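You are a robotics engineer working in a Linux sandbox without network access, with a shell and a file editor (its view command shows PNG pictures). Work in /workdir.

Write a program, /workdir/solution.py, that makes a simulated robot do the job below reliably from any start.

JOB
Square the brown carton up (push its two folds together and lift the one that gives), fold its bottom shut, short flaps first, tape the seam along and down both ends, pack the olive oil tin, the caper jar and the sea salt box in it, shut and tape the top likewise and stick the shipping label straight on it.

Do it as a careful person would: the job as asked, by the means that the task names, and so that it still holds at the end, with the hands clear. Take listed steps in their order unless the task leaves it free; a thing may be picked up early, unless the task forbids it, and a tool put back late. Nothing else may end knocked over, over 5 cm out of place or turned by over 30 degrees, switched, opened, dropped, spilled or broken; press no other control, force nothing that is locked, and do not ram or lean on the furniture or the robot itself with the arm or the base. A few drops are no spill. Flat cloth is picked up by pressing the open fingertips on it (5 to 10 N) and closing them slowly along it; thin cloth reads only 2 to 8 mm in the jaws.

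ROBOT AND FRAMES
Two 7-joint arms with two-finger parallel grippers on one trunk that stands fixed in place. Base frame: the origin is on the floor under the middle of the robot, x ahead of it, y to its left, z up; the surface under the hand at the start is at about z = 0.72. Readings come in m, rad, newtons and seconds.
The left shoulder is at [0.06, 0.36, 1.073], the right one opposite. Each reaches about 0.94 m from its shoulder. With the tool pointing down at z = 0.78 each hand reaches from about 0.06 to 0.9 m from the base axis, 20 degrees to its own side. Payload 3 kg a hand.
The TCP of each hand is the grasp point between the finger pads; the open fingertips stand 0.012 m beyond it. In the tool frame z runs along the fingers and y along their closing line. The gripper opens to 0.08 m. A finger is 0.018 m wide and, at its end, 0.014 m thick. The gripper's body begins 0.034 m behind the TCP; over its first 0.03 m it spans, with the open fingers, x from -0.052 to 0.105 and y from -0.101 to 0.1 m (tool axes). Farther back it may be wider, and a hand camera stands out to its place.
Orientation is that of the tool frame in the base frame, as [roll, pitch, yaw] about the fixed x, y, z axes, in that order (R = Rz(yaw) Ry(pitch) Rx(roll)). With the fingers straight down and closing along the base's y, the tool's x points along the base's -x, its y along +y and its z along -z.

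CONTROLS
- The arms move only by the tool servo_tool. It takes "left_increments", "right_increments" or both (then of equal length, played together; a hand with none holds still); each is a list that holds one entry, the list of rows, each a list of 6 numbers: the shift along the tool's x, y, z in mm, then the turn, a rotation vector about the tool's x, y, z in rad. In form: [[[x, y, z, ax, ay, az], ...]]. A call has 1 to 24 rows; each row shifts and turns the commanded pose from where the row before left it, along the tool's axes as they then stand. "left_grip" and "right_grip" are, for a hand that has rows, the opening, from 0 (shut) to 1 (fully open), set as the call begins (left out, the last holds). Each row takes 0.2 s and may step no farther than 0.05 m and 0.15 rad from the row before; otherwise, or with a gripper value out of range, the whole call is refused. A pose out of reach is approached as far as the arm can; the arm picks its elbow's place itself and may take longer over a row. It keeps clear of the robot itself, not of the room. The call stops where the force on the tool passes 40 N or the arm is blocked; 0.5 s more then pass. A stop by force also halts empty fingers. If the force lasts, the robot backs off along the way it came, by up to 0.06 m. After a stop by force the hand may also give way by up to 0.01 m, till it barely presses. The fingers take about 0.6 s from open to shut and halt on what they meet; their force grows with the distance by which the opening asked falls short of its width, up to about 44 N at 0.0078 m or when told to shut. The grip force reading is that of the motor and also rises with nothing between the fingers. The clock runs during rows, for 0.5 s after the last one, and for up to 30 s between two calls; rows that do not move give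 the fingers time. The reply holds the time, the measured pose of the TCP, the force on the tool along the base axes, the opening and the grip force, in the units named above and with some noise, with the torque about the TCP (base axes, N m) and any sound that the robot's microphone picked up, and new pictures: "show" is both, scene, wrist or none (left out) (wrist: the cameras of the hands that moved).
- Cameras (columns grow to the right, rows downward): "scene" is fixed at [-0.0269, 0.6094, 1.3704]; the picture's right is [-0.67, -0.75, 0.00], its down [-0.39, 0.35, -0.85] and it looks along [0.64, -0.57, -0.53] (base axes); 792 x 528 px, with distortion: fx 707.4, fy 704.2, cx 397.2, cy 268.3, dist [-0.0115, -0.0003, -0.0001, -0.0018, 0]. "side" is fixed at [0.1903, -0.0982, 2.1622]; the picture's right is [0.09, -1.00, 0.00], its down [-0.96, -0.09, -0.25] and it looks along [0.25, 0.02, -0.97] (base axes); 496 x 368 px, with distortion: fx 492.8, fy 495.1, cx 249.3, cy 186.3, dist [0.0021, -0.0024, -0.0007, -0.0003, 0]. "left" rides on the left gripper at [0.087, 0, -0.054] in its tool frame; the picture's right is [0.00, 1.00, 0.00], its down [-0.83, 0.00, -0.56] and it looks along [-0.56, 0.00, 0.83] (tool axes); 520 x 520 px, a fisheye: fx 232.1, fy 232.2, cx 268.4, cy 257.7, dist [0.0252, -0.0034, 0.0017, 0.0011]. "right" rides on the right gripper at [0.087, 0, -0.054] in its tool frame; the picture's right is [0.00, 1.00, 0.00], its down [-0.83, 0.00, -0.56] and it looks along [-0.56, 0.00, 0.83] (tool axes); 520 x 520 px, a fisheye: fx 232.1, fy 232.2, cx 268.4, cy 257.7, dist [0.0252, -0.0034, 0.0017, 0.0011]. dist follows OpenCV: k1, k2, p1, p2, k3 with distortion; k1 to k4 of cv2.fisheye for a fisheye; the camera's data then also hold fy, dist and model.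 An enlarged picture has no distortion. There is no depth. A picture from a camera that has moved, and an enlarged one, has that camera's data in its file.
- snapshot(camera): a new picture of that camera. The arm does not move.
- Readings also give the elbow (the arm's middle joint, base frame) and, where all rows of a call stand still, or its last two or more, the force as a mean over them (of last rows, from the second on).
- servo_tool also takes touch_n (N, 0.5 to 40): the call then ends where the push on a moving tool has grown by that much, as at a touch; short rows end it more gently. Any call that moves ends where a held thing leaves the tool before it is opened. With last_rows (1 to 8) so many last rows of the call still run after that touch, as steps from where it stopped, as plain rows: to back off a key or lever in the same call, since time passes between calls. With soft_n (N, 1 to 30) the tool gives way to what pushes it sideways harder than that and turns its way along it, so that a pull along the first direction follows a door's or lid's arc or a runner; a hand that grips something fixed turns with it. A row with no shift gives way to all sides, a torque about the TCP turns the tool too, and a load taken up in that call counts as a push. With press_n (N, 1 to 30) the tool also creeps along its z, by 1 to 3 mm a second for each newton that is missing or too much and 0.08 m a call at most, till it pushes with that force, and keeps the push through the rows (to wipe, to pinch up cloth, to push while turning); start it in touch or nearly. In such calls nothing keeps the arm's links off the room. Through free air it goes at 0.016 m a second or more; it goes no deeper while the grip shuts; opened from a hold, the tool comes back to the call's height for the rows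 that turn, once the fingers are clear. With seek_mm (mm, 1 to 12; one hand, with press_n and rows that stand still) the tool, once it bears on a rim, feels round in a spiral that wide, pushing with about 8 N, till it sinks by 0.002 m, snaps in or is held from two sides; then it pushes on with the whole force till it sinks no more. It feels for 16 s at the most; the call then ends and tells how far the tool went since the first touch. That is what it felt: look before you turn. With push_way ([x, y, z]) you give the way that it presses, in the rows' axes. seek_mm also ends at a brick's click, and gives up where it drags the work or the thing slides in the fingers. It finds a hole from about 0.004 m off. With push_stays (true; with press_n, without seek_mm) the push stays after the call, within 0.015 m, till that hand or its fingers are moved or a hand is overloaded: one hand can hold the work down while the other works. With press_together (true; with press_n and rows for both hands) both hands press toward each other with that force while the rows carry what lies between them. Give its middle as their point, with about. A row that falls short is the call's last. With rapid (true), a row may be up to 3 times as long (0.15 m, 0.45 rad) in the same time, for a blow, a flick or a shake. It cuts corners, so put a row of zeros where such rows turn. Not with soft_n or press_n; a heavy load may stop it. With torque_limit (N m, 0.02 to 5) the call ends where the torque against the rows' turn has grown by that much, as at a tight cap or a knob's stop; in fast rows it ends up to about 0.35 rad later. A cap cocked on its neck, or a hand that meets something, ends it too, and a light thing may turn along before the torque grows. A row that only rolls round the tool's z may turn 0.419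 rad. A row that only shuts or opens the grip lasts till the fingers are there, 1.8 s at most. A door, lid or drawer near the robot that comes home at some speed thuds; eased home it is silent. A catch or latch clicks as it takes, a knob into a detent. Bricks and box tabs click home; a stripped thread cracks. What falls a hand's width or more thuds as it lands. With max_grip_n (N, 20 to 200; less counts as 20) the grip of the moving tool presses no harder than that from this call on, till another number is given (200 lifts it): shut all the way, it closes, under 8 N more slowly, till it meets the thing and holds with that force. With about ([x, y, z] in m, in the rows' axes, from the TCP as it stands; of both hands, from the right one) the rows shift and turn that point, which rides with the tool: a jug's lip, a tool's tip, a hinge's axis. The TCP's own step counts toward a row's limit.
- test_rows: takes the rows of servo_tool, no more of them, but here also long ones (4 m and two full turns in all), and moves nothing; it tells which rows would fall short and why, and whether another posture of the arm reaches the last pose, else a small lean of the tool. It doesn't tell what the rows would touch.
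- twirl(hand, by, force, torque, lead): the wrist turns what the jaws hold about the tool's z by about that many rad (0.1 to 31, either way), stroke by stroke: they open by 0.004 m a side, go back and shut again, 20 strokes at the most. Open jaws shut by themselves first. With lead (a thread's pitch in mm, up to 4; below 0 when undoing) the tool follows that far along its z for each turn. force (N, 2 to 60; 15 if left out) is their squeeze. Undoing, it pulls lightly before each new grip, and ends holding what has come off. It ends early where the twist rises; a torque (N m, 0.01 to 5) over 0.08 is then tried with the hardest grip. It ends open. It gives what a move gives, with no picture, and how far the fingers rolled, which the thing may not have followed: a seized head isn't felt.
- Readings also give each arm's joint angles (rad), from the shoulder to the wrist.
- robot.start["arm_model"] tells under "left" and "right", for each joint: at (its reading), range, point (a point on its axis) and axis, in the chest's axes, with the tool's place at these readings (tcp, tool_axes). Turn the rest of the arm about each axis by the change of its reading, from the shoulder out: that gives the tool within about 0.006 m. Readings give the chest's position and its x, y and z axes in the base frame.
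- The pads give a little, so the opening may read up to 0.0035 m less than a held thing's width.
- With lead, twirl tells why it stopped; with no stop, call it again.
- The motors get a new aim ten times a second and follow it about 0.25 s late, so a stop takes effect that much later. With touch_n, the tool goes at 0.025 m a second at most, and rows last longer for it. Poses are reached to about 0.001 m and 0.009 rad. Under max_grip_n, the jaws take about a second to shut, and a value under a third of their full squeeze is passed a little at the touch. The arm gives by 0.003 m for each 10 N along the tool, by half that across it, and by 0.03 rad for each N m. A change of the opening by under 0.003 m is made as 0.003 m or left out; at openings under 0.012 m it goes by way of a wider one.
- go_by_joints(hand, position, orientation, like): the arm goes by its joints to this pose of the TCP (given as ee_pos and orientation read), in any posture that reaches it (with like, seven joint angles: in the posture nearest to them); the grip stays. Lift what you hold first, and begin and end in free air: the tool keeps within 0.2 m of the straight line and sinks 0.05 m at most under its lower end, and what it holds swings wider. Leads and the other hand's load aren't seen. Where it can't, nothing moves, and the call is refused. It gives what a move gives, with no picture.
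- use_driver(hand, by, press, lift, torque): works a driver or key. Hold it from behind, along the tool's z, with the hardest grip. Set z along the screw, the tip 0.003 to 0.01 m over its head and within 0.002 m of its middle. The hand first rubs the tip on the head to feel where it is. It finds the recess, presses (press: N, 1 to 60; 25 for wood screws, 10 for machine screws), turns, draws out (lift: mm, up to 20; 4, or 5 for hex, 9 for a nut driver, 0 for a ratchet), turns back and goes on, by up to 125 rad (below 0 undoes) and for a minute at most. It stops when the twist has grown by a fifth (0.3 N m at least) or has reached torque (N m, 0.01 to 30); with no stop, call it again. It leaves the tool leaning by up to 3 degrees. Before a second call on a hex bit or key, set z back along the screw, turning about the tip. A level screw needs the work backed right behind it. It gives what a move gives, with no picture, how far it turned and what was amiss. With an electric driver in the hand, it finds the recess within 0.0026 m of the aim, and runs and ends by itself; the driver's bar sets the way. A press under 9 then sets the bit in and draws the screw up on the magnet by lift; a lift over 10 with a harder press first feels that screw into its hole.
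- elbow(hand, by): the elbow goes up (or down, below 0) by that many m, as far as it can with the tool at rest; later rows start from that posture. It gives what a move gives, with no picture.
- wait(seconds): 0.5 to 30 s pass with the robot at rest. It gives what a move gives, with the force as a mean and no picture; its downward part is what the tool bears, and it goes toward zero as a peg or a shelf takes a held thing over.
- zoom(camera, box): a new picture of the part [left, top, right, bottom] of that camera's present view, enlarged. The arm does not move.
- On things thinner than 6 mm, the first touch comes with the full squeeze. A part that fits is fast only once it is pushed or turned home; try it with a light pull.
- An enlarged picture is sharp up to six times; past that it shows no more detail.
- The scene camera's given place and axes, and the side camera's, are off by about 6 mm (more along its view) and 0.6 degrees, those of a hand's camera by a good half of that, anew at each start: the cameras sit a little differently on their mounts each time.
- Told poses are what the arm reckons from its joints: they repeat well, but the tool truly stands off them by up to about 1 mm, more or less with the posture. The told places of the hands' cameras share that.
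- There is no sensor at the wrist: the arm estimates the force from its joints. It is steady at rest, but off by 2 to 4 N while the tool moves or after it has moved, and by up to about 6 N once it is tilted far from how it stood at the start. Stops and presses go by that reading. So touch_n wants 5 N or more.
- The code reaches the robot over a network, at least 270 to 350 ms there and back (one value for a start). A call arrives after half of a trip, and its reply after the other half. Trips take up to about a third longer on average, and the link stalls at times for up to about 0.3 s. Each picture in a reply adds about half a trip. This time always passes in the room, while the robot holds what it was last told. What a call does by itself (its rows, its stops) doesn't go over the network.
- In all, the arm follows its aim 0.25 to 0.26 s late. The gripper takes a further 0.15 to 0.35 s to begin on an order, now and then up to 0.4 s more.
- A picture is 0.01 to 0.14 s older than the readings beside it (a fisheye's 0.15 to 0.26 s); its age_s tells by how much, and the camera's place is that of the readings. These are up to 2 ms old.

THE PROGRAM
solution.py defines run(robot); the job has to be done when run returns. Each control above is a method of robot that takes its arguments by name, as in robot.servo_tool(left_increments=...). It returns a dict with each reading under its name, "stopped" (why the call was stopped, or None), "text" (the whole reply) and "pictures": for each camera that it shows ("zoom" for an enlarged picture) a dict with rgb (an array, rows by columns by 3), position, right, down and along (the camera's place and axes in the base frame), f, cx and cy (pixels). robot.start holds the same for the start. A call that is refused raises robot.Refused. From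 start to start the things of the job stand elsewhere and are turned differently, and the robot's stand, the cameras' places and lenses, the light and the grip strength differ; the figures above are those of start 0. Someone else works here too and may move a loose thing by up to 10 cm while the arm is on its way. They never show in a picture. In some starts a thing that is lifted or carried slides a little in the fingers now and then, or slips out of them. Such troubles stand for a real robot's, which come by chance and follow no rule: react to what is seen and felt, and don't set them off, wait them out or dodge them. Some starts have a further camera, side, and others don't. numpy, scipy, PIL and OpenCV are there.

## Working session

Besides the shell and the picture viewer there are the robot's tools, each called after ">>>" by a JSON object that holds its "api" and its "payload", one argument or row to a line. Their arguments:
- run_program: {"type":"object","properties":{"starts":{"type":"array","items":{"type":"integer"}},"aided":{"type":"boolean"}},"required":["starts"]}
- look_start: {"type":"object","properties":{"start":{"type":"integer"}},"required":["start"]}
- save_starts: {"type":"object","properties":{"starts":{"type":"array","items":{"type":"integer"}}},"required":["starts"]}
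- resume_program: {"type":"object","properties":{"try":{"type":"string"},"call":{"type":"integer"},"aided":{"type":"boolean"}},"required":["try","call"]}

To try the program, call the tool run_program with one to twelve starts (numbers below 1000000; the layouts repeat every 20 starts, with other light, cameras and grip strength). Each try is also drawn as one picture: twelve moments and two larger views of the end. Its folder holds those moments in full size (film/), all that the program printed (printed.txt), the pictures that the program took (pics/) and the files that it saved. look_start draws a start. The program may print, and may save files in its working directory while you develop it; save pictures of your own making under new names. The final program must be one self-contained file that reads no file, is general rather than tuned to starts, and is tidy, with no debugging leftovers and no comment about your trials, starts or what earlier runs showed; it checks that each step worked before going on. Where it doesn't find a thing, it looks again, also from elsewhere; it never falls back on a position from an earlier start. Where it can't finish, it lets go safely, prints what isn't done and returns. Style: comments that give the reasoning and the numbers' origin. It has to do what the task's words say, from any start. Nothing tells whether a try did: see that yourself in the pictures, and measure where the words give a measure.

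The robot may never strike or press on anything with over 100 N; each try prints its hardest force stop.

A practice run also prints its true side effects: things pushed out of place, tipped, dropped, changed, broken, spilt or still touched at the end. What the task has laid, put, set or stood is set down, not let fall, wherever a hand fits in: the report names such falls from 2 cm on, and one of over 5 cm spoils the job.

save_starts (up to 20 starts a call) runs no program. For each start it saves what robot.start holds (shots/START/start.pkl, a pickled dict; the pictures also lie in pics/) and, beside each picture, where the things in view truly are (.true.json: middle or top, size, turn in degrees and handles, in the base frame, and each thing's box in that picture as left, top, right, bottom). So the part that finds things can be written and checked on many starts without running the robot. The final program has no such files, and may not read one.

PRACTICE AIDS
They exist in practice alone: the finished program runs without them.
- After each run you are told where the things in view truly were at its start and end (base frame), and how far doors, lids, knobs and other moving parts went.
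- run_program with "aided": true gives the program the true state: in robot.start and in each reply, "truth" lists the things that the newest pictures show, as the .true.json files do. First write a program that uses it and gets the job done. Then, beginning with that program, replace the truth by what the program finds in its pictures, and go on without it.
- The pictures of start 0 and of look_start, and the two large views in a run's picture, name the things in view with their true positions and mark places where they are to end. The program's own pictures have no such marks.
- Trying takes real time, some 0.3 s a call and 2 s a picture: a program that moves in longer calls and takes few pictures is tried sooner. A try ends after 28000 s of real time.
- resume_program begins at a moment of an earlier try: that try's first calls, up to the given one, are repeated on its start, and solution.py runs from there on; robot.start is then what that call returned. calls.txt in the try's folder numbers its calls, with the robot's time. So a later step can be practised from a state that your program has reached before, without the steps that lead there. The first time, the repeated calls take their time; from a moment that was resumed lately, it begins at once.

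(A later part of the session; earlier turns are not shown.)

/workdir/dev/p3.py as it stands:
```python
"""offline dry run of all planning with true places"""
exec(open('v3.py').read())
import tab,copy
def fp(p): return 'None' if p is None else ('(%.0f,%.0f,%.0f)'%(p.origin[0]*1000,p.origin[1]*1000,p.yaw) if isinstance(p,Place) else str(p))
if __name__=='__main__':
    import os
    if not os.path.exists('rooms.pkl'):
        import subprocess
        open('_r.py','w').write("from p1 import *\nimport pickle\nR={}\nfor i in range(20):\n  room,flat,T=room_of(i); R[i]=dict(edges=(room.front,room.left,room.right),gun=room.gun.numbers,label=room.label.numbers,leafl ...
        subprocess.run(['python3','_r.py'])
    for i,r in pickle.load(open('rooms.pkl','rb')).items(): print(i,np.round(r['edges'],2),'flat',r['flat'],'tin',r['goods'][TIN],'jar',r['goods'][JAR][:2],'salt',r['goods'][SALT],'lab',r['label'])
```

```bash
cd /workdir/dev; sed -n 361,700p src/f_job.py; cat src/z_debug.py
```

```text
        goal = self.cleared(plan_short_flaps, self.clouds, self.station)
        flat, rise = self.box, math.radians(self.shape[0])
        lean = vec(0, -math.cos(rise), math.sin(rise)) * HALF_W
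        middle = flat.shifted(0, lean[1]).level(TABLE + BOARD + lean[2])
        point = flat.at(*(2 * lean + vec(0.021 - HEIGHT / 2 - FLAP, 0.017, 1.5 * BOARD)))
        self.tip_over(middle, point, goal.shifted(0, 0, -90).level(RIM_UPENDED - HEIGHT / 2))
        self.expect('upended', goal, [90 - self.shape[0], 0, 0, 0, 0])
        self.see_carton()

    def nudge(self, goal):
        """Turn the carton on the spot and push it across its seam, between the fingers of both hands."""
        arms, box = self.arms, self.box
        goal = goal.level(box.origin[2])
        turned = Place(*box.origin[:2], goal.yaw, box.origin[2])
        self.hover(OPEN, left=raised(nudging(box, 1, 0.04), 0.12), right=raised(nudging(box, -1, 0.04), 0.12))
        arms.both(lambda s, gap: nudging(box, s, gap), [0.02], step=0.02)
        arms.both(lambda s, gap: nudging(box, s, gap), [0.001], step=CREEP)
        arms.both(lambda s, place: nudging(place, s, 0), between(box, turned, 12) + [goal], step=0.01, rest=1)
        arms.both(lambda s, gap: nudging(goal, s, gap), [0.02], step=0.01)
        self.box = goal
        self.see_carton()

    def lay_on_end(self):
        arms = self.arms
        if self.posture != 'upended':
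            return
        self.nudge(self.cleared(plan_clamping, self.clouds, self.box))
        goal = self.cleared(plan_on_end, self.clouds, self.box)
        box = self.box
        arms.go(left=raised(clamping(box, 1, 0.04), 0.12), right=raised(clamping(box, -1, 0.04), 0.12), grip=0.05)
        arms.both(lambda s, gap: clamping(box, s, gap), [0.02], step=0.025)
        # 5 mm into each wall make 8 N, which hold the empty carton.
        arms.both(lambda s, gap: clamping(box, s, gap), [-0.005], step=0.003, rest=2)
        self.put_back = lambda: self.set_down(*HANDS)
        middle = box.level(RIM_UPENDED - HEIGHT / 2)
        way = quarter_turn(middle, goal.level(TABLE + END))
        arms.move(**{hand: carried(arms.aim[hand], middle.origin, way) for hand in HANDS}, step=0.014, turn=0.09)
        arms.move(**{hand: raised(arms.aim[hand], -0.012) for hand in HANDS}, step=0.003, rest=1)
        self.put_back = None
        arms.move(**{hand: [moved(arms.aim[hand], goal.y * SIDE[hand] * 0.025),
                            moved(arms.aim[hand], goal.y * SIDE[hand] * 0.06 + Z * 0.15)] for hand in HANDS}, step=0.025)
        self.expect('on end', goal, [0, 0, 0, 0])
        self.see_carton()

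    def stand_up(self):
        if self.posture != 'on end':
            return
        self.packing_place = goal = self.cleared(plan_top, self.clouds)
        for name, place in list(self.room.goods.items()):
            if crowding(self.room, name, place, goal) > 8:
                self.set_aside(name, sweep(self.clouds.top, goal)())
        point = self.box.at(0.016 - HEIGHT / 2 + SHORT_DROP - FLAP, 0, HALF_L + BOARD / 2)
        self.tip_over(self.box, point, goal.shifted(0, 0, 3).level(TABLE + BOARD + HEIGHT / 2))
        self.expect('upright', goal, [0, 0, 0, 0, 0])
        self.see_carton()

    # ------------------------------------------------------------ flaps

    def fold_bottom_short(self):
        arms, box = self.arms, self.box

        def hands(s, at):
            return short_push(box, s, *at)
        self.hover(OPEN, left=raised(hands(1, (0, 0.04)), 0.12), right=raised(hands(-1, (0, 0.04)), 0.12))
        arms.both(hands, [(0, 0.03)], step=0.03)
        arms.both(hands, [(0, 0)], step=0.005)
        # A crease keeps 55 % of its bend, so they go to 150 degrees to rest nearly level.
        arms.both(hands, [(bend, 0) for bend in (*range(3, 31, 3), *range(35, 151, 5))], rest=2)
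        arms.both(hands, [(bend, 0.002) for bend in range(145, 49, -8)])
        self.expect('upended', box, [0, 82, 0, 82, 0])
        self.see_carton()
        if min(self.shape[1], self.shape[3]) < 45 or abs(self.shape[0]) > 10:
            raise Trouble('the short flaps did not fold')

    def shift_to_station(self):
        arms = self.arms
        goal = self.cleared(plan_bottom, self.clouds).level(RIM_UPENDED)
        pinch = upright_pinch(self.box, 1)
        arms.park(RIGHT)
        self.hover(0.04, left=raised(pinch, 0.1))
        arms.move(left=pinch, step=SLOW)
        self.pinch_flap()
        arms.move(left=raised(upright_pinch(goal, 1), 0.001), step=0.015, turn=0.08, rest=1)
        self.put_back = None
        arms.grip(LEFT, 0.04)
        self.box = goal
        self.see_carton()
        if self.box.apart(goal) > 0.015 or abs(self.box.yaw - goal.yaw) > 5:
            raise Trouble('the carton did not come along')

    def splay(self):
        """Bend the long flaps outward, out of the way of the hand that packs."""
        arms, box = self.arms, self.box

        def hands(s, at):
            return splaying(box, s, *at)
        self.hover(0.06, left=raised(hands(1, (0, 0)), 0.1), right=raised(hands(-1, (0, 0)), 0.1))
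        arms.both(lambda s, z: raised(hands(s, (0, 0.018)), z), [0.04], step=0.02)
        arms.both(hands, [(0, 0.018), *((bend, 0) for bend in (*range(0, -31, -3), *range(-35, -141, -5)))], step=0.005, rest=2)
        arms.both(hands, [(bend, 0.003) for bend in range(-140, -59, 8)], step=0.02)
        self.expect('upright', box, [0, 0, -77, 0, -77])
        self.see_carton()
        if max(self.shape[2], self.shape[4]) > -60:
            raise Trouble('the long flaps did not stay out')

    def unsplay(self):
        arms, box = self.arms, self.box
        start = min(self.shape[2], self.shape[4])

        def hands(s, at):
            return unsplaying(box, s, *at)
        self.hover(0.06, left=raised(hands(1, (start, 0.015)), 0.15), right=raised(hands(-1, (start, 0.015)), 0.15))
        arms.both(lambda s, z: raised(hands(s, (start, 0.015)), z), [0.04])
        arms.both(hands, [(start, 0.015)], step=0.008)
        # They spring back by 25 degrees.
        arms.both(hands, [(bend, 0) for bend in (*np.arange(start, 23, 4), 24)], step=0.005, rest=2)
        arms.both(hands, [(bend, 0) for bend in range(24, -25, -8)])
        self.expect('upright', box, [0, 0, -2, 0, -2])
        self.see_carton()
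        if min(self.shape[2], self.shape[4]) < -25:
            raise Trouble('the long flaps did not come up')

    def fold_top_short(self):
        arms, box = self.arms, self.box
        arms.park(RIGHT)
        # The near flap can go deep, over the jar; the far one meets the salt box soon after 100 degrees.
        for s, deepest in ((-1, 112), (1, 101)):
            arms.go(left=short_press(box, s, 0, 0.08), grip=0)
            arms.move(left=short_press(box, s, 0, 0.015), step=0.02)
            arms.move(left=short_press(box, s, 0), step=0.003)
            arms.move(left=[short_press(box, s, bend) for bend in (*range(2, 41, 2), *range(43, deepest + 1, 3))], rest=2)
            arms.move(left=[*(short_press(box, s, bend, 0.003) for bend in range(deepest, 45, -8)), short_press(box, s, 45, 0.1)])
        self.expect('upright', box, [0, 52, -2, 58, -2])
        self.see_carton()
        if min(self.shape[1], self.shape[3]) < 35:
            raise Trouble('the short flaps did not fold')

    def fold_long(self):
        """Shut the long flaps over the short ones; ends with the left hand holding both down."""
        arms, box = self.arms, self.box
        bends = (0, *range(2, 39, 2))
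        arms.go(right=moved(long_press(box, -1, 0, 0.1), -box.y * 0.14), grip=0.06)
        # The long flaps jam on short ones that are not level, so the left hand holds those down at first.
        held = bool(max(self.shape[2], self.shape[4]) < 25)
        self.hover(OPEN, left=hold_short(box, 0.12, 0.01, 18))
        if held:
            arms.move(left=hold_short(box, 0.055, 0.01, 18), step=0.02)
            arms.move(left=[hold_short(box, 0.006, 0.008, 18), hold_short(box, 0.004, -0.005, 18), hold_short(box, 0, -0.005, 5),
                            hold_short(box, -0.006)], step=0.005, turn=0.05)
        arms.move(right=[moved(long_press(box, -1, 0, 0.02), -box.y * 0.05), long_press(box, -1, 0, 0.015)])
        arms.move(right=[long_press(box, -1, bend) for bend in bends], step=0.003)
        arms.move(left=[hold_short(box, 0.07)] * held + [moved(hold_short(box, 0.12), box.y * 0.04)], step=0.02)
        arms.move(left=long_press(box, 1, 0, 0.012), grip=0.06)
        arms.move(left=[long_press(box, 1, bend) for bend in bends], step=0.003)
        arms.both(lambda s, bend: long_press(box, s, bend), range(41, 93, 3), rest=2)
        hold = hold_long(box, -0.008)

        def letting_go(s):
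            return [*(long_press(box, s, bend, 0.004) for bend in range(85, 34, -8)), moved(long_press(box, s, 35, 0.03), box.y * s * 0.03)]
        if self.posture == 'upended':
            # The empty carton stays put only if the hold comes down evenly on both flaps.
            arms.move(left=letting_go(1), right=letting_go(-1))
            arms.go(left=hold_long(box, 0.14), right=moved(arms.aim[RIGHT], Z * 0.1 - box.y * 0.1), grip=OPEN)
            arms.move(left=hold_long(box, 0.06), step=0.02)
            arms.move(left=hold, step=0.005, rest=2)
        else:
            # The top's short flaps would push the long ones open again, so the right hand keeps its flap down meanwhile.
            arms.move(right=moved(long_press(box, -1, 92), box.axes @ vec(0.045, -0.012, 0)), step=0.008)
            arms.move(left=letting_go(1))
            arms.go(left=backed(hold, 0.12), grip=OPEN)
            arms.move(left=backed(hold, 0.03), step=0.01)
            arms.move(left=hold, step=CREEP, rest=2)
            arms.move(right=[backed(arms.aim[RIGHT], 0.05), raised(backed(arms.aim[RIGHT], 0.08), 0.12)], step=0.02)
        self.expect(self.posture, box, SHUT)
        self.see_carton([RIGHT])

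    # ------------------------------------------------------------ tape and label

    def take_gun(self):
        """The left hand holds the flaps meanwhile, so this step looks after its own second tries."""
        arms, room = self.arms, self.room
        for _ in range(TRIES):
            place, view = self.seek('tape gun', lambda views: find_gun(views, room.on_table), RIGHT, room.gun.at(0.08, 0))
            room.gun = place
            pose = holding((place.origin, place.axes), GUN_GRASP)
            arms.go(right=[raised(pose, 0.2), raised(pose, 0.1)], grip=0.05, rest=1)
            place = refit(gun_model, place, 'red', view, self.view(RIGHT))
            if place:
                room.gun, pose = place, holding((place.origin, place.axes), GUN_GRASP)
                arms.move(right=raised(pose, 0.05), step=0.02)
                arms.move(right=pose, step=SLOW)
                self.put_back = self.put_gun
                arms.grip(RIGHT, 0)
                for height, step in ((0.04, 0.01), (0.36, 0.03)):
                    if self.has_gun():
                        arms.move(right=raised(pose, height), step=step)
                if self.has_gun():
                    return
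                self.put_back = None
                arms.grip(RIGHT, 0.05)
        raise Trouble('the tape gun does not stay between the fingers')

    def has_gun(self):
        """Its handle is 22 mm thick; a gun that is twisted in the jaws forces them apart."""
        return 0.018 < self.arms.opening(RIGHT) < 0.0255

    def put_gun(self):
        arms, gun = self.arms, self.room.gun
        pose = holding((gun.origin, gun.axes), GUN_GRASP)
        arms.rise(RIGHT)
        if arms.opening(RIGHT) > 0.018:
            arms.go(right=raised(pose, 0.36), step=0.03, turn=0.1)
            arms.move(right=raised(pose, 0.06), step=0.03)
            arms.move(right=raised(pose, 0.001), step=0.005, touch_n=10)
        self.put_back = None
        arms.grip(RIGHT, 0.05)
        arms.rise(RIGHT)

    def roll_tape(self):
        """One strip: up the far end, along the seam and down the near end."""
        arms, box, r = self.arms, self.box, ROLLER_R

        def gun(x, z, lean):
            return holding(gun_at(box, x, z, lean), GUN_GRASP)
        arms.go(right=[moved(gun(0.06, 0.11, -10), -box.y * 0.1), gun(END + 0.02, 0.08, -15), gun(END + 0.03, 0.02, -25)],
                step=0.03, turn=0.1)
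        if not self.has_gun():
            raise Trouble('the tape gun slipped')
        arms.move(right=gun(END + r + 0.012, -0.04, -25), step=0.02)
        # The long gun gives: 9 mm into the wall and 4 mm into the top make the 5 N that stick the tape.
        arms.move(right=gun(END + r - 0.009, -0.04, -25), step=0.003, rest=2)
        arms.heard = ''
        # The roller clears the step at the ends of the flaps: pushed ahead of the hand, it would jam there.
        arms.move(right=[gun(END + r - 0.009, -0.004, -25), gun(END + r - 0.006, 0.006, -24), gun(END + 0.004, r + 0.005, -20),
                         gun(END - 0.012, r + 0.005, -12), gun(END - 0.018, r - 0.004, -10), gun(0.05, r - 0.004, -5)],
                  step=0.005, rest=2)
        if 'rip' not in arms.heard:
            raise Trouble('the tape did not come off the roll')
        # The first 55 mm of tape hold the flaps, so the left hand can make way.
        arms.move(left=hold_long(box, 0.04), step=0.01)
        arms.go(left=[moved(hold_long(box, 0.08), box.y * 0.15), moved(hold_side(box, 0.08), box.y * 0.1), hold_side(box, 0.015)])
        arms.move(left=hold_side(box, -0.008), step=0.003, rest=2)
        arms.move(right=[gun(-0.04, r - 0.004, 15), gun(0.01 - END, r - 0.004, 30)], step=0.008)
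        # On the near end the gun leans far over, or its blade would meet the tape.
        arms.heard = ''
        arms.move(right=[gun(-END - r / 2, r - 0.005, 40), gun(-END - r - 0.004, 0.002, 54), gun(-END - r - 0.004, -0.006, 54),
                         gun(-END - r + 0.006, -0.008, 54), gun(-END - r + 0.006, -0.036, 54)], step=0.0035, rest=1)
        for z, lean in ((-0.044, 54), (-0.05, 54), (-0.05, 44), (-0.05, 40), (-0.05, 36)):
            arms.move(right=gun(-END - r + 0.0055, z, lean), step=0.0035, turn=0.03, rest=2)
            if 'snap' in arms.heard:
                break
        arms.move(right=gun(-END - 0.03, z, lean), step=CREEP)
        arms.move(right=[gun(-END - 0.04, 0.05, 30), moved(gun(-END, 0.08, 0), -box.y * 0.2)], step=0.03, turn=0.1)
        arms.move(left=hold_side(box, 0.05), step=0.02)

    def shut_and_tape(self):
        arms = self.arms
        if min(self.shape[2], self.shape[4]) < 80:
            self.fold_long()
        else:
            arms.park(RIGHT)
            arms.go(left=hold_long(self.box, 0.1), grip=OPEN)
            arms.move(left=hold_long(self.box, 0.02), step=0.02)
            arms.move(left=hold_long(self.box, -0.008), step=CREEP, rest=2)
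        self.take_gun()
        self.roll_tape()
        arms.park(LEFT)
        self.put_gun()
        for hand in HANDS:
            arms.ease(hand, vantage(self.box.at(SIDE[hand] * 0.09, 0), self.box.yaw + 135 - 90 * SIDE[hand], 0.11, 0.16, 20))
        views = self.see_carton(views=[self.view(hand) for hand in HANDS])
        seam, *legs = tape_cover(self.box, views)
        print('  tape', fm((seam, *legs), 3), views[0].name)
        if seam < 0.85 or min(legs) < 0.03:
            raise Trouble(f'the tape covers {seam:.0%} of the seam and runs {min(legs) * 1000:.0f} mm down one end')

    def stick_label(self):
        arms, room = self.arms, self.room
        goal = self.cleared(plan_labelling, self.clouds, self.box)
        if goal is not self.box:
            self.nudge(goal)
        box = self.box
        arms.park(RIGHT)
        room.label, _ = self.seek('label', lambda views: find_label(views, room.on_table), LEFT, room.label.origin)
        fetch, pull = label_way(room.label)
        arms.go(left=[raised(fetch[0], 0.15), fetch[0]], grip=0.04)
        arms.move(left=fetch[1], step=0.01)
        arms.move(left=fetch[2:], step=0.005, rest=1)
        arms.grip(LEFT, 0)
        arms.move(left=pull, step=0.005)
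        # As on the leaflet, it goes in the middle of one half of the top. It hangs at 47 degrees:
        # its far end touches first, and then the hand lets it down.
        spot = box.shifted(LABEL_L / 2, HALF_W + BOARD - LABEL_W / 2)

        def laying(x, z, pitch):
            return label_pinch(spot, x, 0, z, pitch)
        arms.go(left=laying(-0.067, 0.11, 35), step=0.02, turn=0.07, rest=3)
        arms.move(left=[laying(-0.067, 0.069, 35), laying(-0.078, 0.054, 35), laying(-0.086, 0.038, 40),
                        laying(-0.089, 0.025, 48), laying(-0.088, 0.017, 55)], step=CREEP, turn=0.04, rest=2)
        arms.grip(LEFT, 0.012)
        arms.move(left=laying(-0.118, 0.02, 55), step=0.003, rest=2)
        arms.move(left=[laying(-0.135, 0.035, 55), laying(-0.135, 0.1, 70)], step=0.01)
        arms.go(left=top_grip(spot.shifted(-0.019, 0), RIM_UPRIGHT + 0.08, 0), grip=0.03)
        for x in (-0.019, -0.057, -0.09):
            pressing = top_grip(spot.shifted(x, 0), RIM_UPRIGHT - 0.003, 0)
            arms.move(left=raised(pressing, 0.025), step=0.02)
            arms.move(left=pressing, step=CREEP, rest=2)
            arms.move(left=raised(pressing, 0.03), step=0.01)
        views = self.views_round(box.origin)
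        self.see_carton(views=views)
        label = find_label(views, lambda x, y: Place(x, y, 0).apart(self.box) < END, RIM_UPRIGHT + BOARD)
        print('  label', label and (fm(self.box.local(label.origin) * 1000, 1), wrap(label.yaw - self.box.yaw, period=180)))

    def steps(self):
        return [('finding the things', self.survey),
                ('squaring the carton', self.square),
                ('turning its bottom up', self.upend),
                ('folding the short bottom flaps', self.fold_bottom_short),
                ('moving it to where it is taped', self.shift_to_station),
                ('shutting and taping the bottom', self.shut_and_tape),
                ('laying it on its end', self.lay_on_end),
                ('standing it on its bottom', self.stand_up),
                ('opening the top', self.splay),
                *((f'packing the {name}', lambda name=name: self.pack(name)) for name in GOODS),
                ('raising the long top flaps', self.unsplay),
                ('folding the short top flaps', self.fold_top_short),
                ('shutting and taping the top', self.shut_and_tape),
                ('sticking the label on', self.stick_label)]


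def run(robot):
    job = Job(robot)
    steps = job.steps()
    for k, (name, step) in enumerate(steps):
        try:
            job.do(name, step)
        except Trouble as trouble:
            print(f'{trouble}. Not done: ' + ', '.join(name for name, _ in steps[k:]))
            return
    print('The carton is packed, taped and labelled.')

# ================================================================ DEV ONLY
import sys, json, pickle, base64, traceback, time, zlib
np.set_printoptions(precision=1, suppress=True, linewidth=200)
class D: log=None; n=0; truth={}; first={}; pics=0; last=[]; t0=0
def print(*a):
    if D.log is None: D.log=open('log.txt','w')
    D.log.write(' '.join(str(x) for x in a)+'\n'); D.log.flush()
def fm(v,k=0): return '('+','.join(f'{x:.{k}f}' for x in v)+')'
def fp(p): return 'None' if p is None else ('(%.0f,%.0f,%.1f)'%(p.origin[0]*1000,p.origin[1]*1000,p.yaw) if isinstance(p,Place) else str(p))
def enc(o):
    if isinstance(o,(Place,Eye,Room)): return {'__c':type(o).__name__,**{k:enc(v) for k,v in vars(o).items()}}
    if isinstance(o,dict): return {k:enc(v) for k,v in o.items()}
    if type(o) in (list,tuple): return type(o)(enc(v) for v in o)
    if isinstance(o,np.ndarray) and o.size>3000: return o.astype(np.float16)
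    return o
def dec(o):
    if isinstance(o,dict) and '__c' in o:
        x=object.__new__(globals()[o['__c']]); vars(x).update({k:dec(v) for k,v in o.items() if k!='__c'}); return x
    if isinstance(o,dict): return {k:dec(v) for k,v in o.items()}
    if type(o) in (list,tuple): return type(o)(dec(v) for v in o)
    if isinstance(o,np.ndarray) and o.dtype==np.float16: return o.astype(float)
    return o
_call=Arms.call
def call(self,control,**kw):
    D.n+=1
    try: r=_call(self,control,**kw)
    except Trouble as t: D.n-=1; print('  REFUSED',str(t)[:200]); raise
    for t in r.get('truth',[]) or []: D.truth[t['name']]=t
    ex=[l for l in r['text'].split('\n') if l and not l.startswith(('clock','left_','right_','chest','camera','picture')) and 'joints allow' not in l and 'every row' not in l]
    if control in('snapshot','zoom'): ex=[l for l in ex if l.startswith('heard')]
    ex=[l for l in ex if set(l[6:].replace(',',' ').split())!={'rip'}]
    if ex: print(f'  #{D.n}',control[:5],' | '.join(ex)[:260])
    if 'left_ee_pos' in r:
        with open('q.txt','a') as f:
            f.write(f"{D.n} {r['clock']:.0f} {control[:5]} "+' '.join(f"{h[0].upper()}{fm(np.array(r[h+'_ee_pos'])*1000)} F{fm(r[h+'_contact_force'])} o{r[h+'_opening']*1000:.1f} q{fm(r[h+'_joint angles'],1)}" for h in HANDS)+'\n')
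        for h in HANDS:
            if np.linalg.norm(r[h+'_contact_force'])>26: print(f'  #{D.n} FORCE',h,fm(r[h+'_contact_force']))
    return r
Arms.call=call
_view=Job.view
def view(self,hand):
    old=D.truth; D.truth={}
    v=_view(self,hand); name=f'v{D.n:03d}{hand[0]}'; v.name=name; v.truth=D.truth; D.truth={**old,**D.truth}
    cv2.imwrite(name+'.png',v.picture['rgb'][...,::-1])
    json.dump({**{k:np.asarray(x).tolist() for k,x in v.picture.items() if k!='rgb'},'hand':hand,'mount':v.eye.mount.tolist(),'cast':v.eye.cast.tolist(),'level':v.eye.table_level,'truth':v.truth},open(name+'.json','w'))
    for n,t in v.truth.items():
        if n in (*GOODS,'red tape gun','brown carton') and 'centre' in t:
            if n in D.first and math.dist(D.first[n],t['centre'])>0.006 and n!='brown carton': print(f'  #{D.n} moved {n} {fm(np.array(D.first[n])*1000)}->{fm(np.array(t["centre"])*1000)} yaw{t["yaw"]} tilt{t["tilt"]}')
            D.first[n]=t['centre']
    return v
Job.view=view
def carton_error(blocks,yaw,T,lying):
    walls=blocks[::3]; mid=walls[:,0]+walls[:,1:].sum(1)/2; es=[]
    for n in ('brown carton','brown carton back wall','brown carton left wall','brown carton right wall'):
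        if n in T:
            d=mid-T[n]['centre']; es.append(d[np.argmin(np.linalg.norm(d,axis=1))])
    s='e'+fm(np.mean(es,0)*1000,1)+'max%.1f'%(np.linalg.norm(es,axis=1).max()*1000) if es else ''
    if 'brown carton' in T: s+=' dyaw%.1f'%wrap(yaw-T['brown carton']['yaw'],period=90)
    return s+' '+' '.join(''.join(w[0] if w!='back' else 'k' for w in k.split()[2:])+f"={T[k]['now']:.0f}" for k in sorted(T) if 'now' in T[k] and 'carton' in k and abs(T[k]['now'])>2.5 and 'back wall' not in k and 'right wall' not in k)
_locate=Job.locate
def locate(self,posture,guess,views):
    numbers,agree=_locate(self,posture,guess,views); T={k:t for v in views for k,t in v.truth.items()}
    with open('fits.txt','a') as f: f.write(json.dumps([[k for k,p in POSTURES.items() if p is posture][0],list(guess),[v.name for v in views],list(numbers),agree])+'\n')
    print(f'  #{D.n} see {fp(Place(*numbers[:3]))} d{fm((numbers-guess)[:2]*1000)} {fm(numbers[3:])} a{agree:.2f}',carton_error(posture.model(numbers),numbers[2],T,False))
    return numbers,agree
Job.locate=locate
def thing_error(p,n):
    t=D.truth.get(n)
    if not p or not t or 'centre' not in t: return ''
    off={'red tape gun':('handles',7,0),'shipping label':('centre',0,90)}.get(n,('centre',0,0)); c=t[off[0]]; c=c[0] if off[0]=='handles' else c
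    e=Place(c[0],c[1],t['yaw']+off[2]).local(p.origin)*1000
    return 'e(%.1f,%.1f,%.1f)'%(e[0]-off[1]+5.5*(n==TIN),e[1],0 if n==JAR else wrap(p.yaw-t['yaw']-off[2],period=360 if n in(TIN,'red tape gun') else 180))
def logged(name,thing=None):
    f=globals()[name]
    def g(*a,**k):
        t=time.process_time(); r=f(*a,**k); t=time.process_time()-t
        if isinstance(r,Plan): print(f'  {name} {fp(r.choice)} {r.blocking or ""} {t:.1f}s')
        else: n=thing or a[0]; print(f'  {name} {n[-3:]} {fp(r)}',thing_error(r,n))
        return r
    g.__name__=name; globals()[name]=g
for _n in [n for n in globals() if n.startswith('plan_')]+['find_good']: logged(_n)
_refit=refit
def refit(model,place,tint,a,b):
    r=_refit(model,place,tint,a,b); n='red tape gun' if tint=='red' else tint if isinstance(tint,str) else SALT; print('  refit',b.name,fp(r),thing_error(r,n)); return r
logged('find_gun','red tape gun'); logged('find_label','shipping label')
_do=Job.let_go
def let_go(self):
    D.pics+=1; print(f'  TROUBLE{D.pics} #{D.n}',''.join(f'{f.name}:{f.lineno} ' for f in traceback.extract_tb(sys.exc_info()[2])[1:]))
    for c in ('scene',*HANDS):
        r=self.arms.call('snapshot',camera=c); cv2.imwrite(f'y{D.pics}_{c}.png',r['pictures'][c]['rgb'][...,::-1])
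    _do(self)
Job.let_go=let_go
def run(robot):
    job=Job(robot); first=0
    if 'RESUME' in globals():
        S=pickle.loads(zlib.decompress(base64.b64decode(RESUME))); first=S['k']; D.n+=S['n']; vars(job).update(dec(S['job'])); job.arms.aim=S['aim']
    try:
        for k,(name,step) in enumerate(job.steps()):
            if k<first: continue
            if k>=globals().get('LAST',99): break
            pickle.dump(dict(k=k,n=D.n,aim=job.arms.aim,job=enc({a:v for a,v in vars(job).items() if a not in('arms','clouds')})),open(f'state{k}.pkl','wb'))
            print(f"[{k}] {name} #{D.n} t{job.arms.reading['clock']:.0f}")
            job.do(name,step)
            if k==0:
                print('  cal',carton_error(job.carton_blocks(),job.box.yaw,D.truth,True),[fm(e.mount*1000,1) for e in job.eyes.values()],fp(job.box))
        print('DONE',f"t{job.arms.reading['clock']:.0f}")
    except Exception as e:
        print('FAILED',f'#{D.n}',repr(e)[:300]); print(''.join(f'{f.name}:{f.lineno} ' for f in traceback.extract_tb(e.__traceback__)))
        for c in ('scene',*HANDS): cv2.imwrite(f'z_{c}.png',robot.snapshot(camera=c)['pictures'][c]['rgb'][...,::-1])
```

```bash
cd /workdir/dev; cat B G L M sub.py v3.py p5.py; echo ------; cat e45.py; ls; ls ../runs | tail -15
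```

```text
#!/usr/bin/env python3
"""B [run_dir_prefix stage] [last=N] [extra.py]: build the debug solution.py (optionally resuming at a stage)"""
import sys,glob,pickle,base64,zlib,os
src=''.join(open(f).read() for f in sorted(glob.glob('/workdir/dev/src/[a-fz]_*.py')))
a=[x for x in sys.argv[1:] if not x.startswith('last=') and not x.endswith('.py')]
for x in sys.argv[1:]:
    if x.startswith('last='): src+=f'\nLAST={x[5:]}\n'
    if x.endswith('.py'): src+='\n'+open('/workdir/dev/'+x).read()
if a:
    d=glob.glob(f'/workdir/runs/{a[0]}*')[0]; raw=open(f'{d}/state{a[1]}.pkl','rb').read()
    src+=f'\nRESUME={base64.b64encode(zlib.compress(raw))!r}\n'; print('resume',os.path.basename(d),'call',pickle.loads(raw)['n'])
compile(src,'s','exec'); open('/workdir/solution.py','w').write(src)
#!/usr/bin/env python3
"""G run [starts..] [-s stage] : condensed logs (only troubles and unusual lines)"""
import sys,glob,re
a=sys.argv[1:]; run=a[0]; ks=a[1:]
for d in sorted(glob.glob(f'/workdir/runs/{int(run):03d}_*'),key=lambda d:int(d.split('start')[1])):
    if ks and d.split('start')[1] not in ks: continue
    print('==',d[14:]); stage=''; seen=set()
    for l in open(d+'/log.txt'):
        l=l.rstrip()
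        if l.startswith('['): stage=l.split(']')[0]+'] '+l.split()[-2]; continue
        if re.match(r'\s+(#\d+ see|hover|find_|plan_|cal |refit)',l):
            m=re.search(r'hover.* a([\d.]+)',l)
            if not (m and float(m.group(1))<0.45) and 'None' not in l: continue
        if re.search(r'heard: (rip|snap|,| )*$',l) or 'test_' in l: continue
        key=re.sub(r'[-\d.#]+','',l)
        if key in seen and 'tape (' not in l and 'moved' not in l: continue
        seen.add(key)
        if stage: print(stage); stage=''
        print(l[:200])
#!/bin/bash
d=$(ls -d /workdir/runs/* | sort -V | tail -1); echo $d; cat $d/log.txt | cut -c1-${1:-200}; tail -5 $d/printed.txt 2>/dev/null
#!/usr/bin/env python3
"""M cols width names... : montage of pictures of the last run -> /tmp/a.jpg"""
import sys,glob,cv2,numpy as np,os,re
ds=sorted(glob.glob('/workdir/runs/*'),key=lambda d:int(os.path.basename(d).split('_')[0]))
d=ds[-1]; a=sys.argv[1:]
if a[0].startswith('@'): r,_,k=a[0][1:].partition('_'); d=[x for x in ds if int(os.path.basename(x).split('_')[0])==int(r) and (not k or x.endswith('start'+k))][0]; a=a[1:]
n,w=int(a[0]),int(a[1]); fs=[]
for p in a[2:]: fs+=sorted(glob.glob(os.path.join(d,p+'.png')))
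ims=[]
for f in fs:
    i=cv2.imread(f); i=cv2.resize(i,(w,int(w*i.shape[0]/i.shape[1])),interpolation=cv2.INTER_AREA)
    cv2.putText(i,os.path.basename(f)[:-4],(4,16),0,0.5,(0,255,255),1,cv2.LINE_AA); ims.append(i)
rows=[]
for k in range(0,len(ims),n):
    r=ims[k:k+n]; h=max(i.shape[0] for i in r)
    r=np.hstack([np.pad(i,((0,h-i.shape[0]),(0,0),(0,0))) for i in r]); rows.append(np.pad(r,((0,0),(0,n*w-r.shape[1]),(0,0))))
cv2.imwrite('/tmp/a.jpg',np.vstack(rows),[1,90])
def sub(f,a,b,n=1):
    f='/workdir/dev/src/'+{'a':'a_base','b':'b_arms','c':'c_vision','d':'d_poses','e':'e_room','f':'f_job','z':'z_debug'}[f]+'.py'
    s=open(f).read(); assert a in s,(f,a); assert n==0 or s.count(a)==1,(s.count(a),a); open(f,'w').write(s.replace(a,b))
def between(f,a,b,new):
    f='/workdir/dev/src/'+{'a':'a_base','b':'b_arms','c':'c_vision','d':'d_poses','e':'e_room','f':'f_job','z':'z_debug'}[f]+'.py'
    s=open(f).read(); assert s.count(a)==1,(s.count(a),a); i=s.index(a); j=s.index(b,i) if b else len(s); open(f,'w').write(s[:i]+new+s[j:])
import glob,json,time,sys,pickle
exec(''.join(open(f).read() for f in sorted(glob.glob('/workdir/dev/src/[a-f]_*.py'))))
np.set_printoptions(precision=2,suppress=True,linewidth=200)
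def rd(p): return glob.glob(f'/workdir/runs/{p}*')[0]
def lv(run,name):
    n=rd(run)+'/'+name; p=json.load(open(n+'.json')); p['rgb']=cv2.imread(n+'.png')[...,::-1].copy()
    e=object.__new__(Eye); e.cast=np.float32(p['cast']); e.table_level=p['level']; e.mount=np.array(p['mount'])
    v=View(p,e); v.truth=p['truth']; return v
def draw(v,blocks,k=2):
    im=cv2.resize(v.picture['rgb'][...,::-1],None,fx=k,fy=k,interpolation=cv2.INTER_CUBIC)
    for u in v.project(Outline(blocks,v).points(blocks))[0]: cv2.circle(im,tuple(int(x) for x in (u+.5)*k),1,(0,255,0),-1)
    return im
exec(open("p4.py").read().split("\nif __name__")[0])
class Dry(Job):
    def __init__(s,i): s.clouds=CL; s.room,flat=room_of(i); s.expect('lying',flat,[2]); s.log=f'{i:2d} '
    def cleared(s,planner,*a):
        room=s.room; room.stuck=set()
        while True:
            plan=planner(room,*a)
            if plan.choice is None: raise Trouble(planner.__name__)
            for n in plan.blocking:
                if not s.set_aside(n,plan.points): room.stuck.add(n); s.log+=f'[stuck {n[-3:]}]'; break
            else:
                g=min((v,k) for k,v in room.gaps(plan.points,room.solids()).items() if not(planner is plan_pick and k==a[0])) if plan.points is not None else (1,'')
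                s.log+=planner.__name__[5:8]+(fp(plan.choice) if planner in(plan_squaring,plan_labelling,plan_pick) else '')+(f'<{g[1][-4:]}{g[0]*1000:.0f}>' if g[0]<0.01 else '')+' '
                return plan.choice
    def set_aside(s,n,needed):
        grip=plan_pick(s.room,n,s.carton_solid(),False).choice
        spot=grip and plan_parking(s.room,n,grip,s.carton_solid(),needed,s.wanted,s.top).choice
        if spot: s.log+=f'[{n[-3:]}>{fp(spot)}]'; s.room.goods[n]=spot
        return spot
    def run(s):
        room=s.room; b=plan_bottom(room,CL); s.station=b.choice
        t=plan_top(room,CL); s.top=t.choice; s.wanted=np.vstack([b.points,t.points,plan_short_flaps(room,CL,s.station).points,plan_clamping(room,CL,s.station).points])
        g=s.cleared(plan_squaring,CL,s.box)
        if g.apart(s.box)>.001 or abs(g.yaw-s.box.yaw)>1: s.cleared(plan_sliding,s.box,g)
        s.expect('lying',g.shifted(0,-SQUARE_DRIFT),[59])
        s.expect('upended',s.cleared(plan_short_flaps,CL,s.station),[0]*5)
        s.expect('upended',s.cleared(plan_bottom,CL),[0,90,90,90,90])
        s.expect('upended',s.cleared(plan_clamping,CL,s.box),[0,90,90,90,90])
        s.expect('on end',s.cleared(plan_on_end,CL,s.box),[0]*4)
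        s.top=s.cleared(plan_top,CL)
        for n in GOODS:
            if crowding(room,n,room.goods[n],s.top)>8 and not s.set_aside(n,sweep(CL.top,s.top)()): s.log+='(later '+n[-3:]+')'
        s.expect('upright',s.top,[0,0,-77,0,-77]); s.carton_solid=lambda:open_carton(s.top)
        for n in GOODS:
            if plan_pick(room,n,s.carton_solid(),True).choice is None:
                if not s.set_aside(n,dots(s.carton_blocks())): raise Trouble('no pick '+n)
            s.cleared(plan_pick,n,s.carton_solid(),True); del room.goods[n]
        s.cleared(plan_labelling,CL,s.box)
if __name__=='__main__':
  for i in map(int,sys.argv[1:]):
    d=Dry(i); t=time.time()
    try: d.run()
    except Trouble as e: d.log+='FAIL '+str(e)
    print(d.log,'%.0fs'%(time.time()-t),flush=True)
------
def run(robot):
    job=Job(robot); arms=job.arms; job.survey(); room=job.room; arms.park(LEFT)
    def st(tag):
        r=arms.call('wait',seconds=1); t=[t for t in arms.call('snapshot',camera='right')['truth'] if t['name']=='red tape gun']
        print('   ',tag,'ff%.0f o%.1f'%(r['right_finger_force'],r['right_opening']*1000),'F',fm(r['right_contact_force'],1),'M',fm(r['right_moment'],2),'tilt',t and t[0]['tilt'])
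    for gx,gz in ((0.04,0.002),(0.053,0.002),(0.053,-0.006)):
        place,view=job.seek('tape gun', lambda views: find_gun(views, room.on_table), RIGHT, room.gun.at(0.08, 0))
        pose=holding((place.origin,place.axes),(vec(gx,0,gz),down(0))); print(gx,gz)
        arms.go(right=[raised(pose,.2),raised(pose,.1)],grip=0.04); arms.move(right=raised(pose,.05),step=.02); arms.move(right=pose,step=.005)
        st('open'); arms.grip(RIGHT,0); st('shut')
        arms.move(right=raised(pose,.04),step=.01); st('lift'); job.view(RIGHT)
        arms.move(right=raised(pose,.2),step=.03); st('high'); arms.call('wait',seconds=4); st('later'); job.view(RIGHT)
        arms.move(right=raised(pose,.12),step=.03); arms.move(right=raised(pose,.001),step=.005); st('down'); arms.grip(RIGHT,0.04); arms.rise(RIGHT)
B
G
L
M
_r.py
aik.py
c1.py
c2.py
col.py
e1.py
e10.py
e11.py
e12.py
e13.py
e14.py
e15.py
e16.py
e17.py
e18.py
e19.py
e2.py
e20.py
e21.py
e22.py
e23.py
e24.py
e25.py
e26.py
e27.py
e28.py
e29.py
e3.py
e30.py
e31.py
e32.py
e33.py
e34.py
e35.py
e36.py
e37.py
e38.py
e39.py
e4.py
e40.py
e41.py
e42.py
e43.py
e44.py
e45.py
e5.py
e6.py
e7.py
e8.py
e9.py
k1.py
k2.py
k3.py
k4.py
kin.py
lib0.py
lib1.py
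lib2.py
lib3.py
lib4.py
mk.sh
ortho.py
p1.py
p2.py
p3.py
p4.py
p5.py
p6.py
rooms.pkl
s1.py
s2.py
s3.py
s4.py
s5.py
s6.py
s7.py
s8.py
s9.py
src
src_bak1
sub.py
t1.py
t2.py
t3.py
t4.py
t5.py
tab.py
v1.py
v2.py
v3.py
x1.py
066_start5
066_start6
066_start7
067_start5
068_start0
068_start1
068_start2
068_start3
068_start4
068_start5
068_start6
068_start7
069_start1
069_start2
069_start4
```

```bash
cd /workdir/dev; for k in 1 2 4; do echo == $k; grep -v "see \|cal \|plan_\|find_good\|find_label" ../runs/069_start$k/log.txt | cut -c1-160; done; ./M @69_1 3 420 'v0*r'; ls ../runs/069_start1; cat p4.py | head -40
```

```text
== 1
  find_gun gun (450,-493,10.3) e(1.3,0.8,0.3)
  find_gun gun (450,-493,10.3) e(1.3,1.0,0.3)
0.04 0.002
    open ff0 o40.1 F (-0.2,-1.1,-0.5) M (0.17,-0.12,0.18) tilt 0
    shut ff24 o22.1 F (-1.2,-1.0,-0.1) M (0.17,-0.41,0.20) tilt 0
    lift ff24 o22.1 F (-1.1,-1.7,-3.2) M (0.07,0.11,-0.05) tilt 1
  #25 moved red tape gun (531,-462,749)->(530,-460,788) yaw11.0 tilt1
    high ff24 o22.1 F (0.1,-0.2,-3.7) M (0.02,0.36,0.06) tilt 20
    later ff24 o22.1 F (0.1,-0.1,-3.7) M (0.00,0.35,0.07) tilt 20
  #32 moved red tape gun (530,-460,788)->(527,-461,933) yaw10.0 tilt20
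    down ff24 o22.1 F (0.7,-1.7,0.6) M (0.07,-0.06,-0.08) tilt 0
  #40 moved red tape gun (527,-461,933)->(531,-461,749) yaw11.0 tilt0
  find_gun gun (449,-492,10.9) e(0.4,1.4,-0.1)
0.053 0.002
    open ff0 o40.1 F (0.1,-1.7,0.9) M (0.21,-0.04,-0.03) tilt 0
    shut ff24 o22.1 F (-0.3,-1.8,0.9) M (0.08,-0.22,-0.02) tilt 0
    lift ff24 o22.1 F (0.5,-0.3,-4.3) M (-0.27,0.25,-0.03) tilt 0
  #52 moved red tape gun (531,-461,749)->(531,-459,789) yaw11.0 tilt0
    high ff24 o22.1 F (-0.1,-0.9,-3.5) M (0.02,0.21,0.05) tilt 0
    later ff24 o22.1 F (-0.3,-0.9,-3.4) M (0.04,0.20,0.06) tilt 0
  #59 moved red tape gun (531,-459,789)->(531,-460,949) yaw11.0 tilt0
    down ff24 o22.1 F (1.8,-0.3,-2.4) M (0.01,0.29,-0.03) tilt 0
  #67 moved red tape gun (531,-460,949)->(531,-460,749) yaw11.0 tilt0
  find_gun gun (450,-492,11.3) e(1.1,1.5,0.3)
0.053 -0.006
    open ff0 o40.1 F (0.7,-0.6,0.8) M (0.03,0.07,0.02) tilt 0
    shut ff24 o22.1 F (0.7,-0.9,0.3) M (0.00,0.00,0.03) tilt 0
    lift ff24 o22.1 F (-0.1,-0.4,-4.3) M (-0.01,0.14,-0.06) tilt 1
  #79 moved red tape gun (531,-460,749)->(530,-460,788) yaw11.0 tilt1
    high ff25 o22.1 F (-1.1,-1.2,-3.6) M (0.02,0.33,0.00) tilt 16
    later ff24 o22.1 F (-1.3,-1.1,-3.5) M (0.01,0.29,0.00) tilt 16
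  #86 moved red tape gun (530,-460,788)->(531,-459,939) yaw11.0 tilt16
    down ff24 o22.1 F (-0.9,0.8,6.3) M (0.37,-0.06,0.31) tilt 0
== 2
  find_gun gun (554,-403,11.5) e(1.9,1.9,0.5)
  find_gun gun (554,-404,11.4) e(1.5,1.8,0.4)
0.04 0.002
    open ff0 o40.0 F (0.7,3.7,-0.6) M (-0.47,-0.04,-0.15) tilt 0
    shut ff38 o22.0 F (1.0,1.0,0.8) M (-0.10,0.17,-0.08) tilt 0
    lift ff38 o22.0 F (1.5,1.5,-2.8) M (-0.35,0.53,-0.24) tilt 0
  #25 moved red tape gun (635,-372,749)->(634,-370,789) yaw11.0 tilt0
    high ff38 o22.0 F (-0.2,3.5,-3.8) M (-0.35,0.22,0.05) tilt 0
    later ff38 o22.0 F (-0.3,3.5,-3.8) M (-0.33,0.21,0.04) tilt 0
  #32 moved red tape gun (634,-370,789)->(634,-370,949) yaw11.0 tilt0
    down ff38 o22.0 F (0.2,1.8,-1.1) M (-0.46,0.08,-0.07) tilt 0
  #40 moved red tape gun (634,-370,949)->(635,-370,749) yaw11.0 tilt0
  find_gun gun (554,-403,11.8) e(1.2,1.5,0.8)
0.053 0.002
    open ff0 o40.0 F (-0.9,2.4,2.1) M (-0.37,-0.21,-0.11) tilt 0
    shut ff38 o22.0 F (-1.1,3.2,0.9) M (-0.45,0.16,-0.19) tilt 0
    lift ff38 o22.0 F (1.6,3.0,-3.7) M (-0.39,0.28,-0.18) tilt 0
  #52 moved red tape gun (635,-370,749)->(634,-368,788) yaw12.0 tilt0
    high ff38 o22.0 F (0.6,1.9,-4.4) M (-0.46,0.17,-0.45) tilt 0
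    later ff38 o22.0 F (0.6,1.8,-4.4) M (-0.46,0.18,-0.46) tilt 0
  #59 moved red tape gun (634,-368,788)->(634,-369,949) yaw12.0 tilt0
    down ff38 o22.0 F (-0.6,2.2,-2.7) M (-0.24,0.17,-0.14) tilt 0
  #67 moved red tape gun (634,-369,949)->(634,-368,749) yaw12.0 tilt0
  find_gun gun (554,-402,12.4) e(0.9,0.9,0.4)
0.053 -0.006
    open ff0 o40.0 F (0.1,3.2,2.0) M (-0.19,-0.07,0.09) tilt 0
    shut ff38 o22.0 F (2.1,2.5,1.4) M (-0.26,0.36,-0.15) tilt 0
    lift ff38 o22.0 F (0.6,1.7,-3.1) M (-0.34,0.08,-0.09) tilt 0
  #79 moved red tape gun (634,-368,749)->(633,-366,789) yaw13.0 tilt0
    high ff38 o22.0 F (-0.3,1.6,-3.1) M (-0.37,0.22,-0.33) tilt 0
    later ff38 o22.0 F (-0.3,1.5,-3.1) M (-0.37,0.22,-0.31) tilt 0
  #86 moved red tape gun (633,-366,789)->(633,-366,950) yaw13.0 tilt0
    down ff38 o22.0 F (-1.1,2.5,-3.3) M (-0.41,-0.04,-0.04) tilt 0
== 4
  find_gun gun (511,-391,6.7) e(1.0,-0.6,0.7)
  find_gun gun (511,-390,6.9) e(1.4,-0.1,0.9)
0.04 0.002
    open ff0 o40.0 F (0.2,1.2,-0.1) M (-0.18,0.09,0.13) tilt 0
    shut ff21 o22.0 F (-0.4,1.0,-0.5) M (-0.17,0.08,0.11) tilt 0
    lift ff21 o22.0 F (0.0,0.8,-5.3) M (-0.28,0.05,0.28) tilt 12
  #25 moved red tape gun (594,-363,749)->(592,-363,779) yaw7.0 tilt12
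  #26 servo stopped in row 6 (right hand): the held thing left the tool; the commanded pose is now the measured one
calls.txt
film
film.png
log.txt
pics
printed.txt
q.txt
solution.py
v003l.json
v003l.png
v004r.json
v004r.png
v007l.json
v007l.png
v008r.json
v008r.png
v013r.json
v013r.png
v025r.json
v025r.png
v032r.json
v032r.png
v040r.json
v040r.png
v052r.json
v052r.png
v059r.json
v059r.png
v067r.json
v067r.png
v079r.json
v079r.png
v086r.json
v086r.png
exec(open('p3.py').read().split("if __name__")[0])
ROOMS=pickle.load(open('rooms.pkl','rb')); CL=Clouds()
def room_of(i):
    r=ROOMS[i]; room=Room(*r['edges']); room.gun=Place(*r['gun'],GUN_Z); room.label=Place(*r['label'],LABEL_Z); room.leaflet=r['leaflet']
    room.goods={n:Place(*p) for n,p in r['goods'].items()}; return room,Place(*r['flat'])
def picture(room,clouds,title=''):
    k=500; im=np.full((330,480,3),255,np.uint8); P=lambda p:np.stack([(0.33-p[...,1])*k*.93,(0.9-p[...,0])*k*.93],-1).astype(np.int32)
    cv2.polylines(im,[P(np.array([[room.front,room.left],[room.front,room.right],[.95,room.right],[.95,room.left]]))],True,(200,120,0))
    for pts,c in clouds:
        if pts is not None:
            for u in P(pts[pts[:,2]<TABLE+0.07][:,:2]): cv2.circle(im,tuple(map(int,u)),1,c,-1)
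    g=np.stack(np.meshgrid(np.arange(.2,.95,.002),np.arange(-.7,.35,.002)),-1).reshape(-1,2); g=np.c_[g,np.full(len(g),TABLE+.02)]
    for n,s in room.solids().items():
        if n=='label': g[:,2]=LABEL_Z-.001
        m=(g@s[:,:3].T-s[:,3]).max(1)<0; g[:,2]=TABLE+.02; u=P(g[m,:2]); u=u[(u>=0).all(1)&(u[:,0]<480)&(u[:,1]<330)]
        im[u[:,1],u[:,0]]={TIN:(0,160,0),JAR:(160,0,160),SALT:(255,0,0)}.get(n,(90,90,90))
    cv2.putText(im,title,(4,322),0,.5,(0,0,255),1); return im
if __name__=='__main__':
    ims=[]
    for i in (0,1,3,7,9,13,15,16,17):
        room,flat=room_of(i); b=plan_bottom(room,CL); sq=plan_squaring(room,CL,flat); c=plan_clamping(room,CL,b.choice); t=plan_top(room,CL); s=plan_short_flaps(room,CL,b.choice)
        ims.append(picture(room,[(c.points,(150,220,220)),(t.points,(220,220,150)),(s.points,(200,200,200)),(sq.points,(120,120,255))],f'{i} '+' '.join(k+''.join(n[-3] for n in p.blocking) for k,p in zip('QBCTS',(sq,b,c,t,s)))))
    cv2.imwrite('/tmp/a.jpg',np.vstack([np.hstack(ims[k:k+3]) for k in (0,3,6)]))
```

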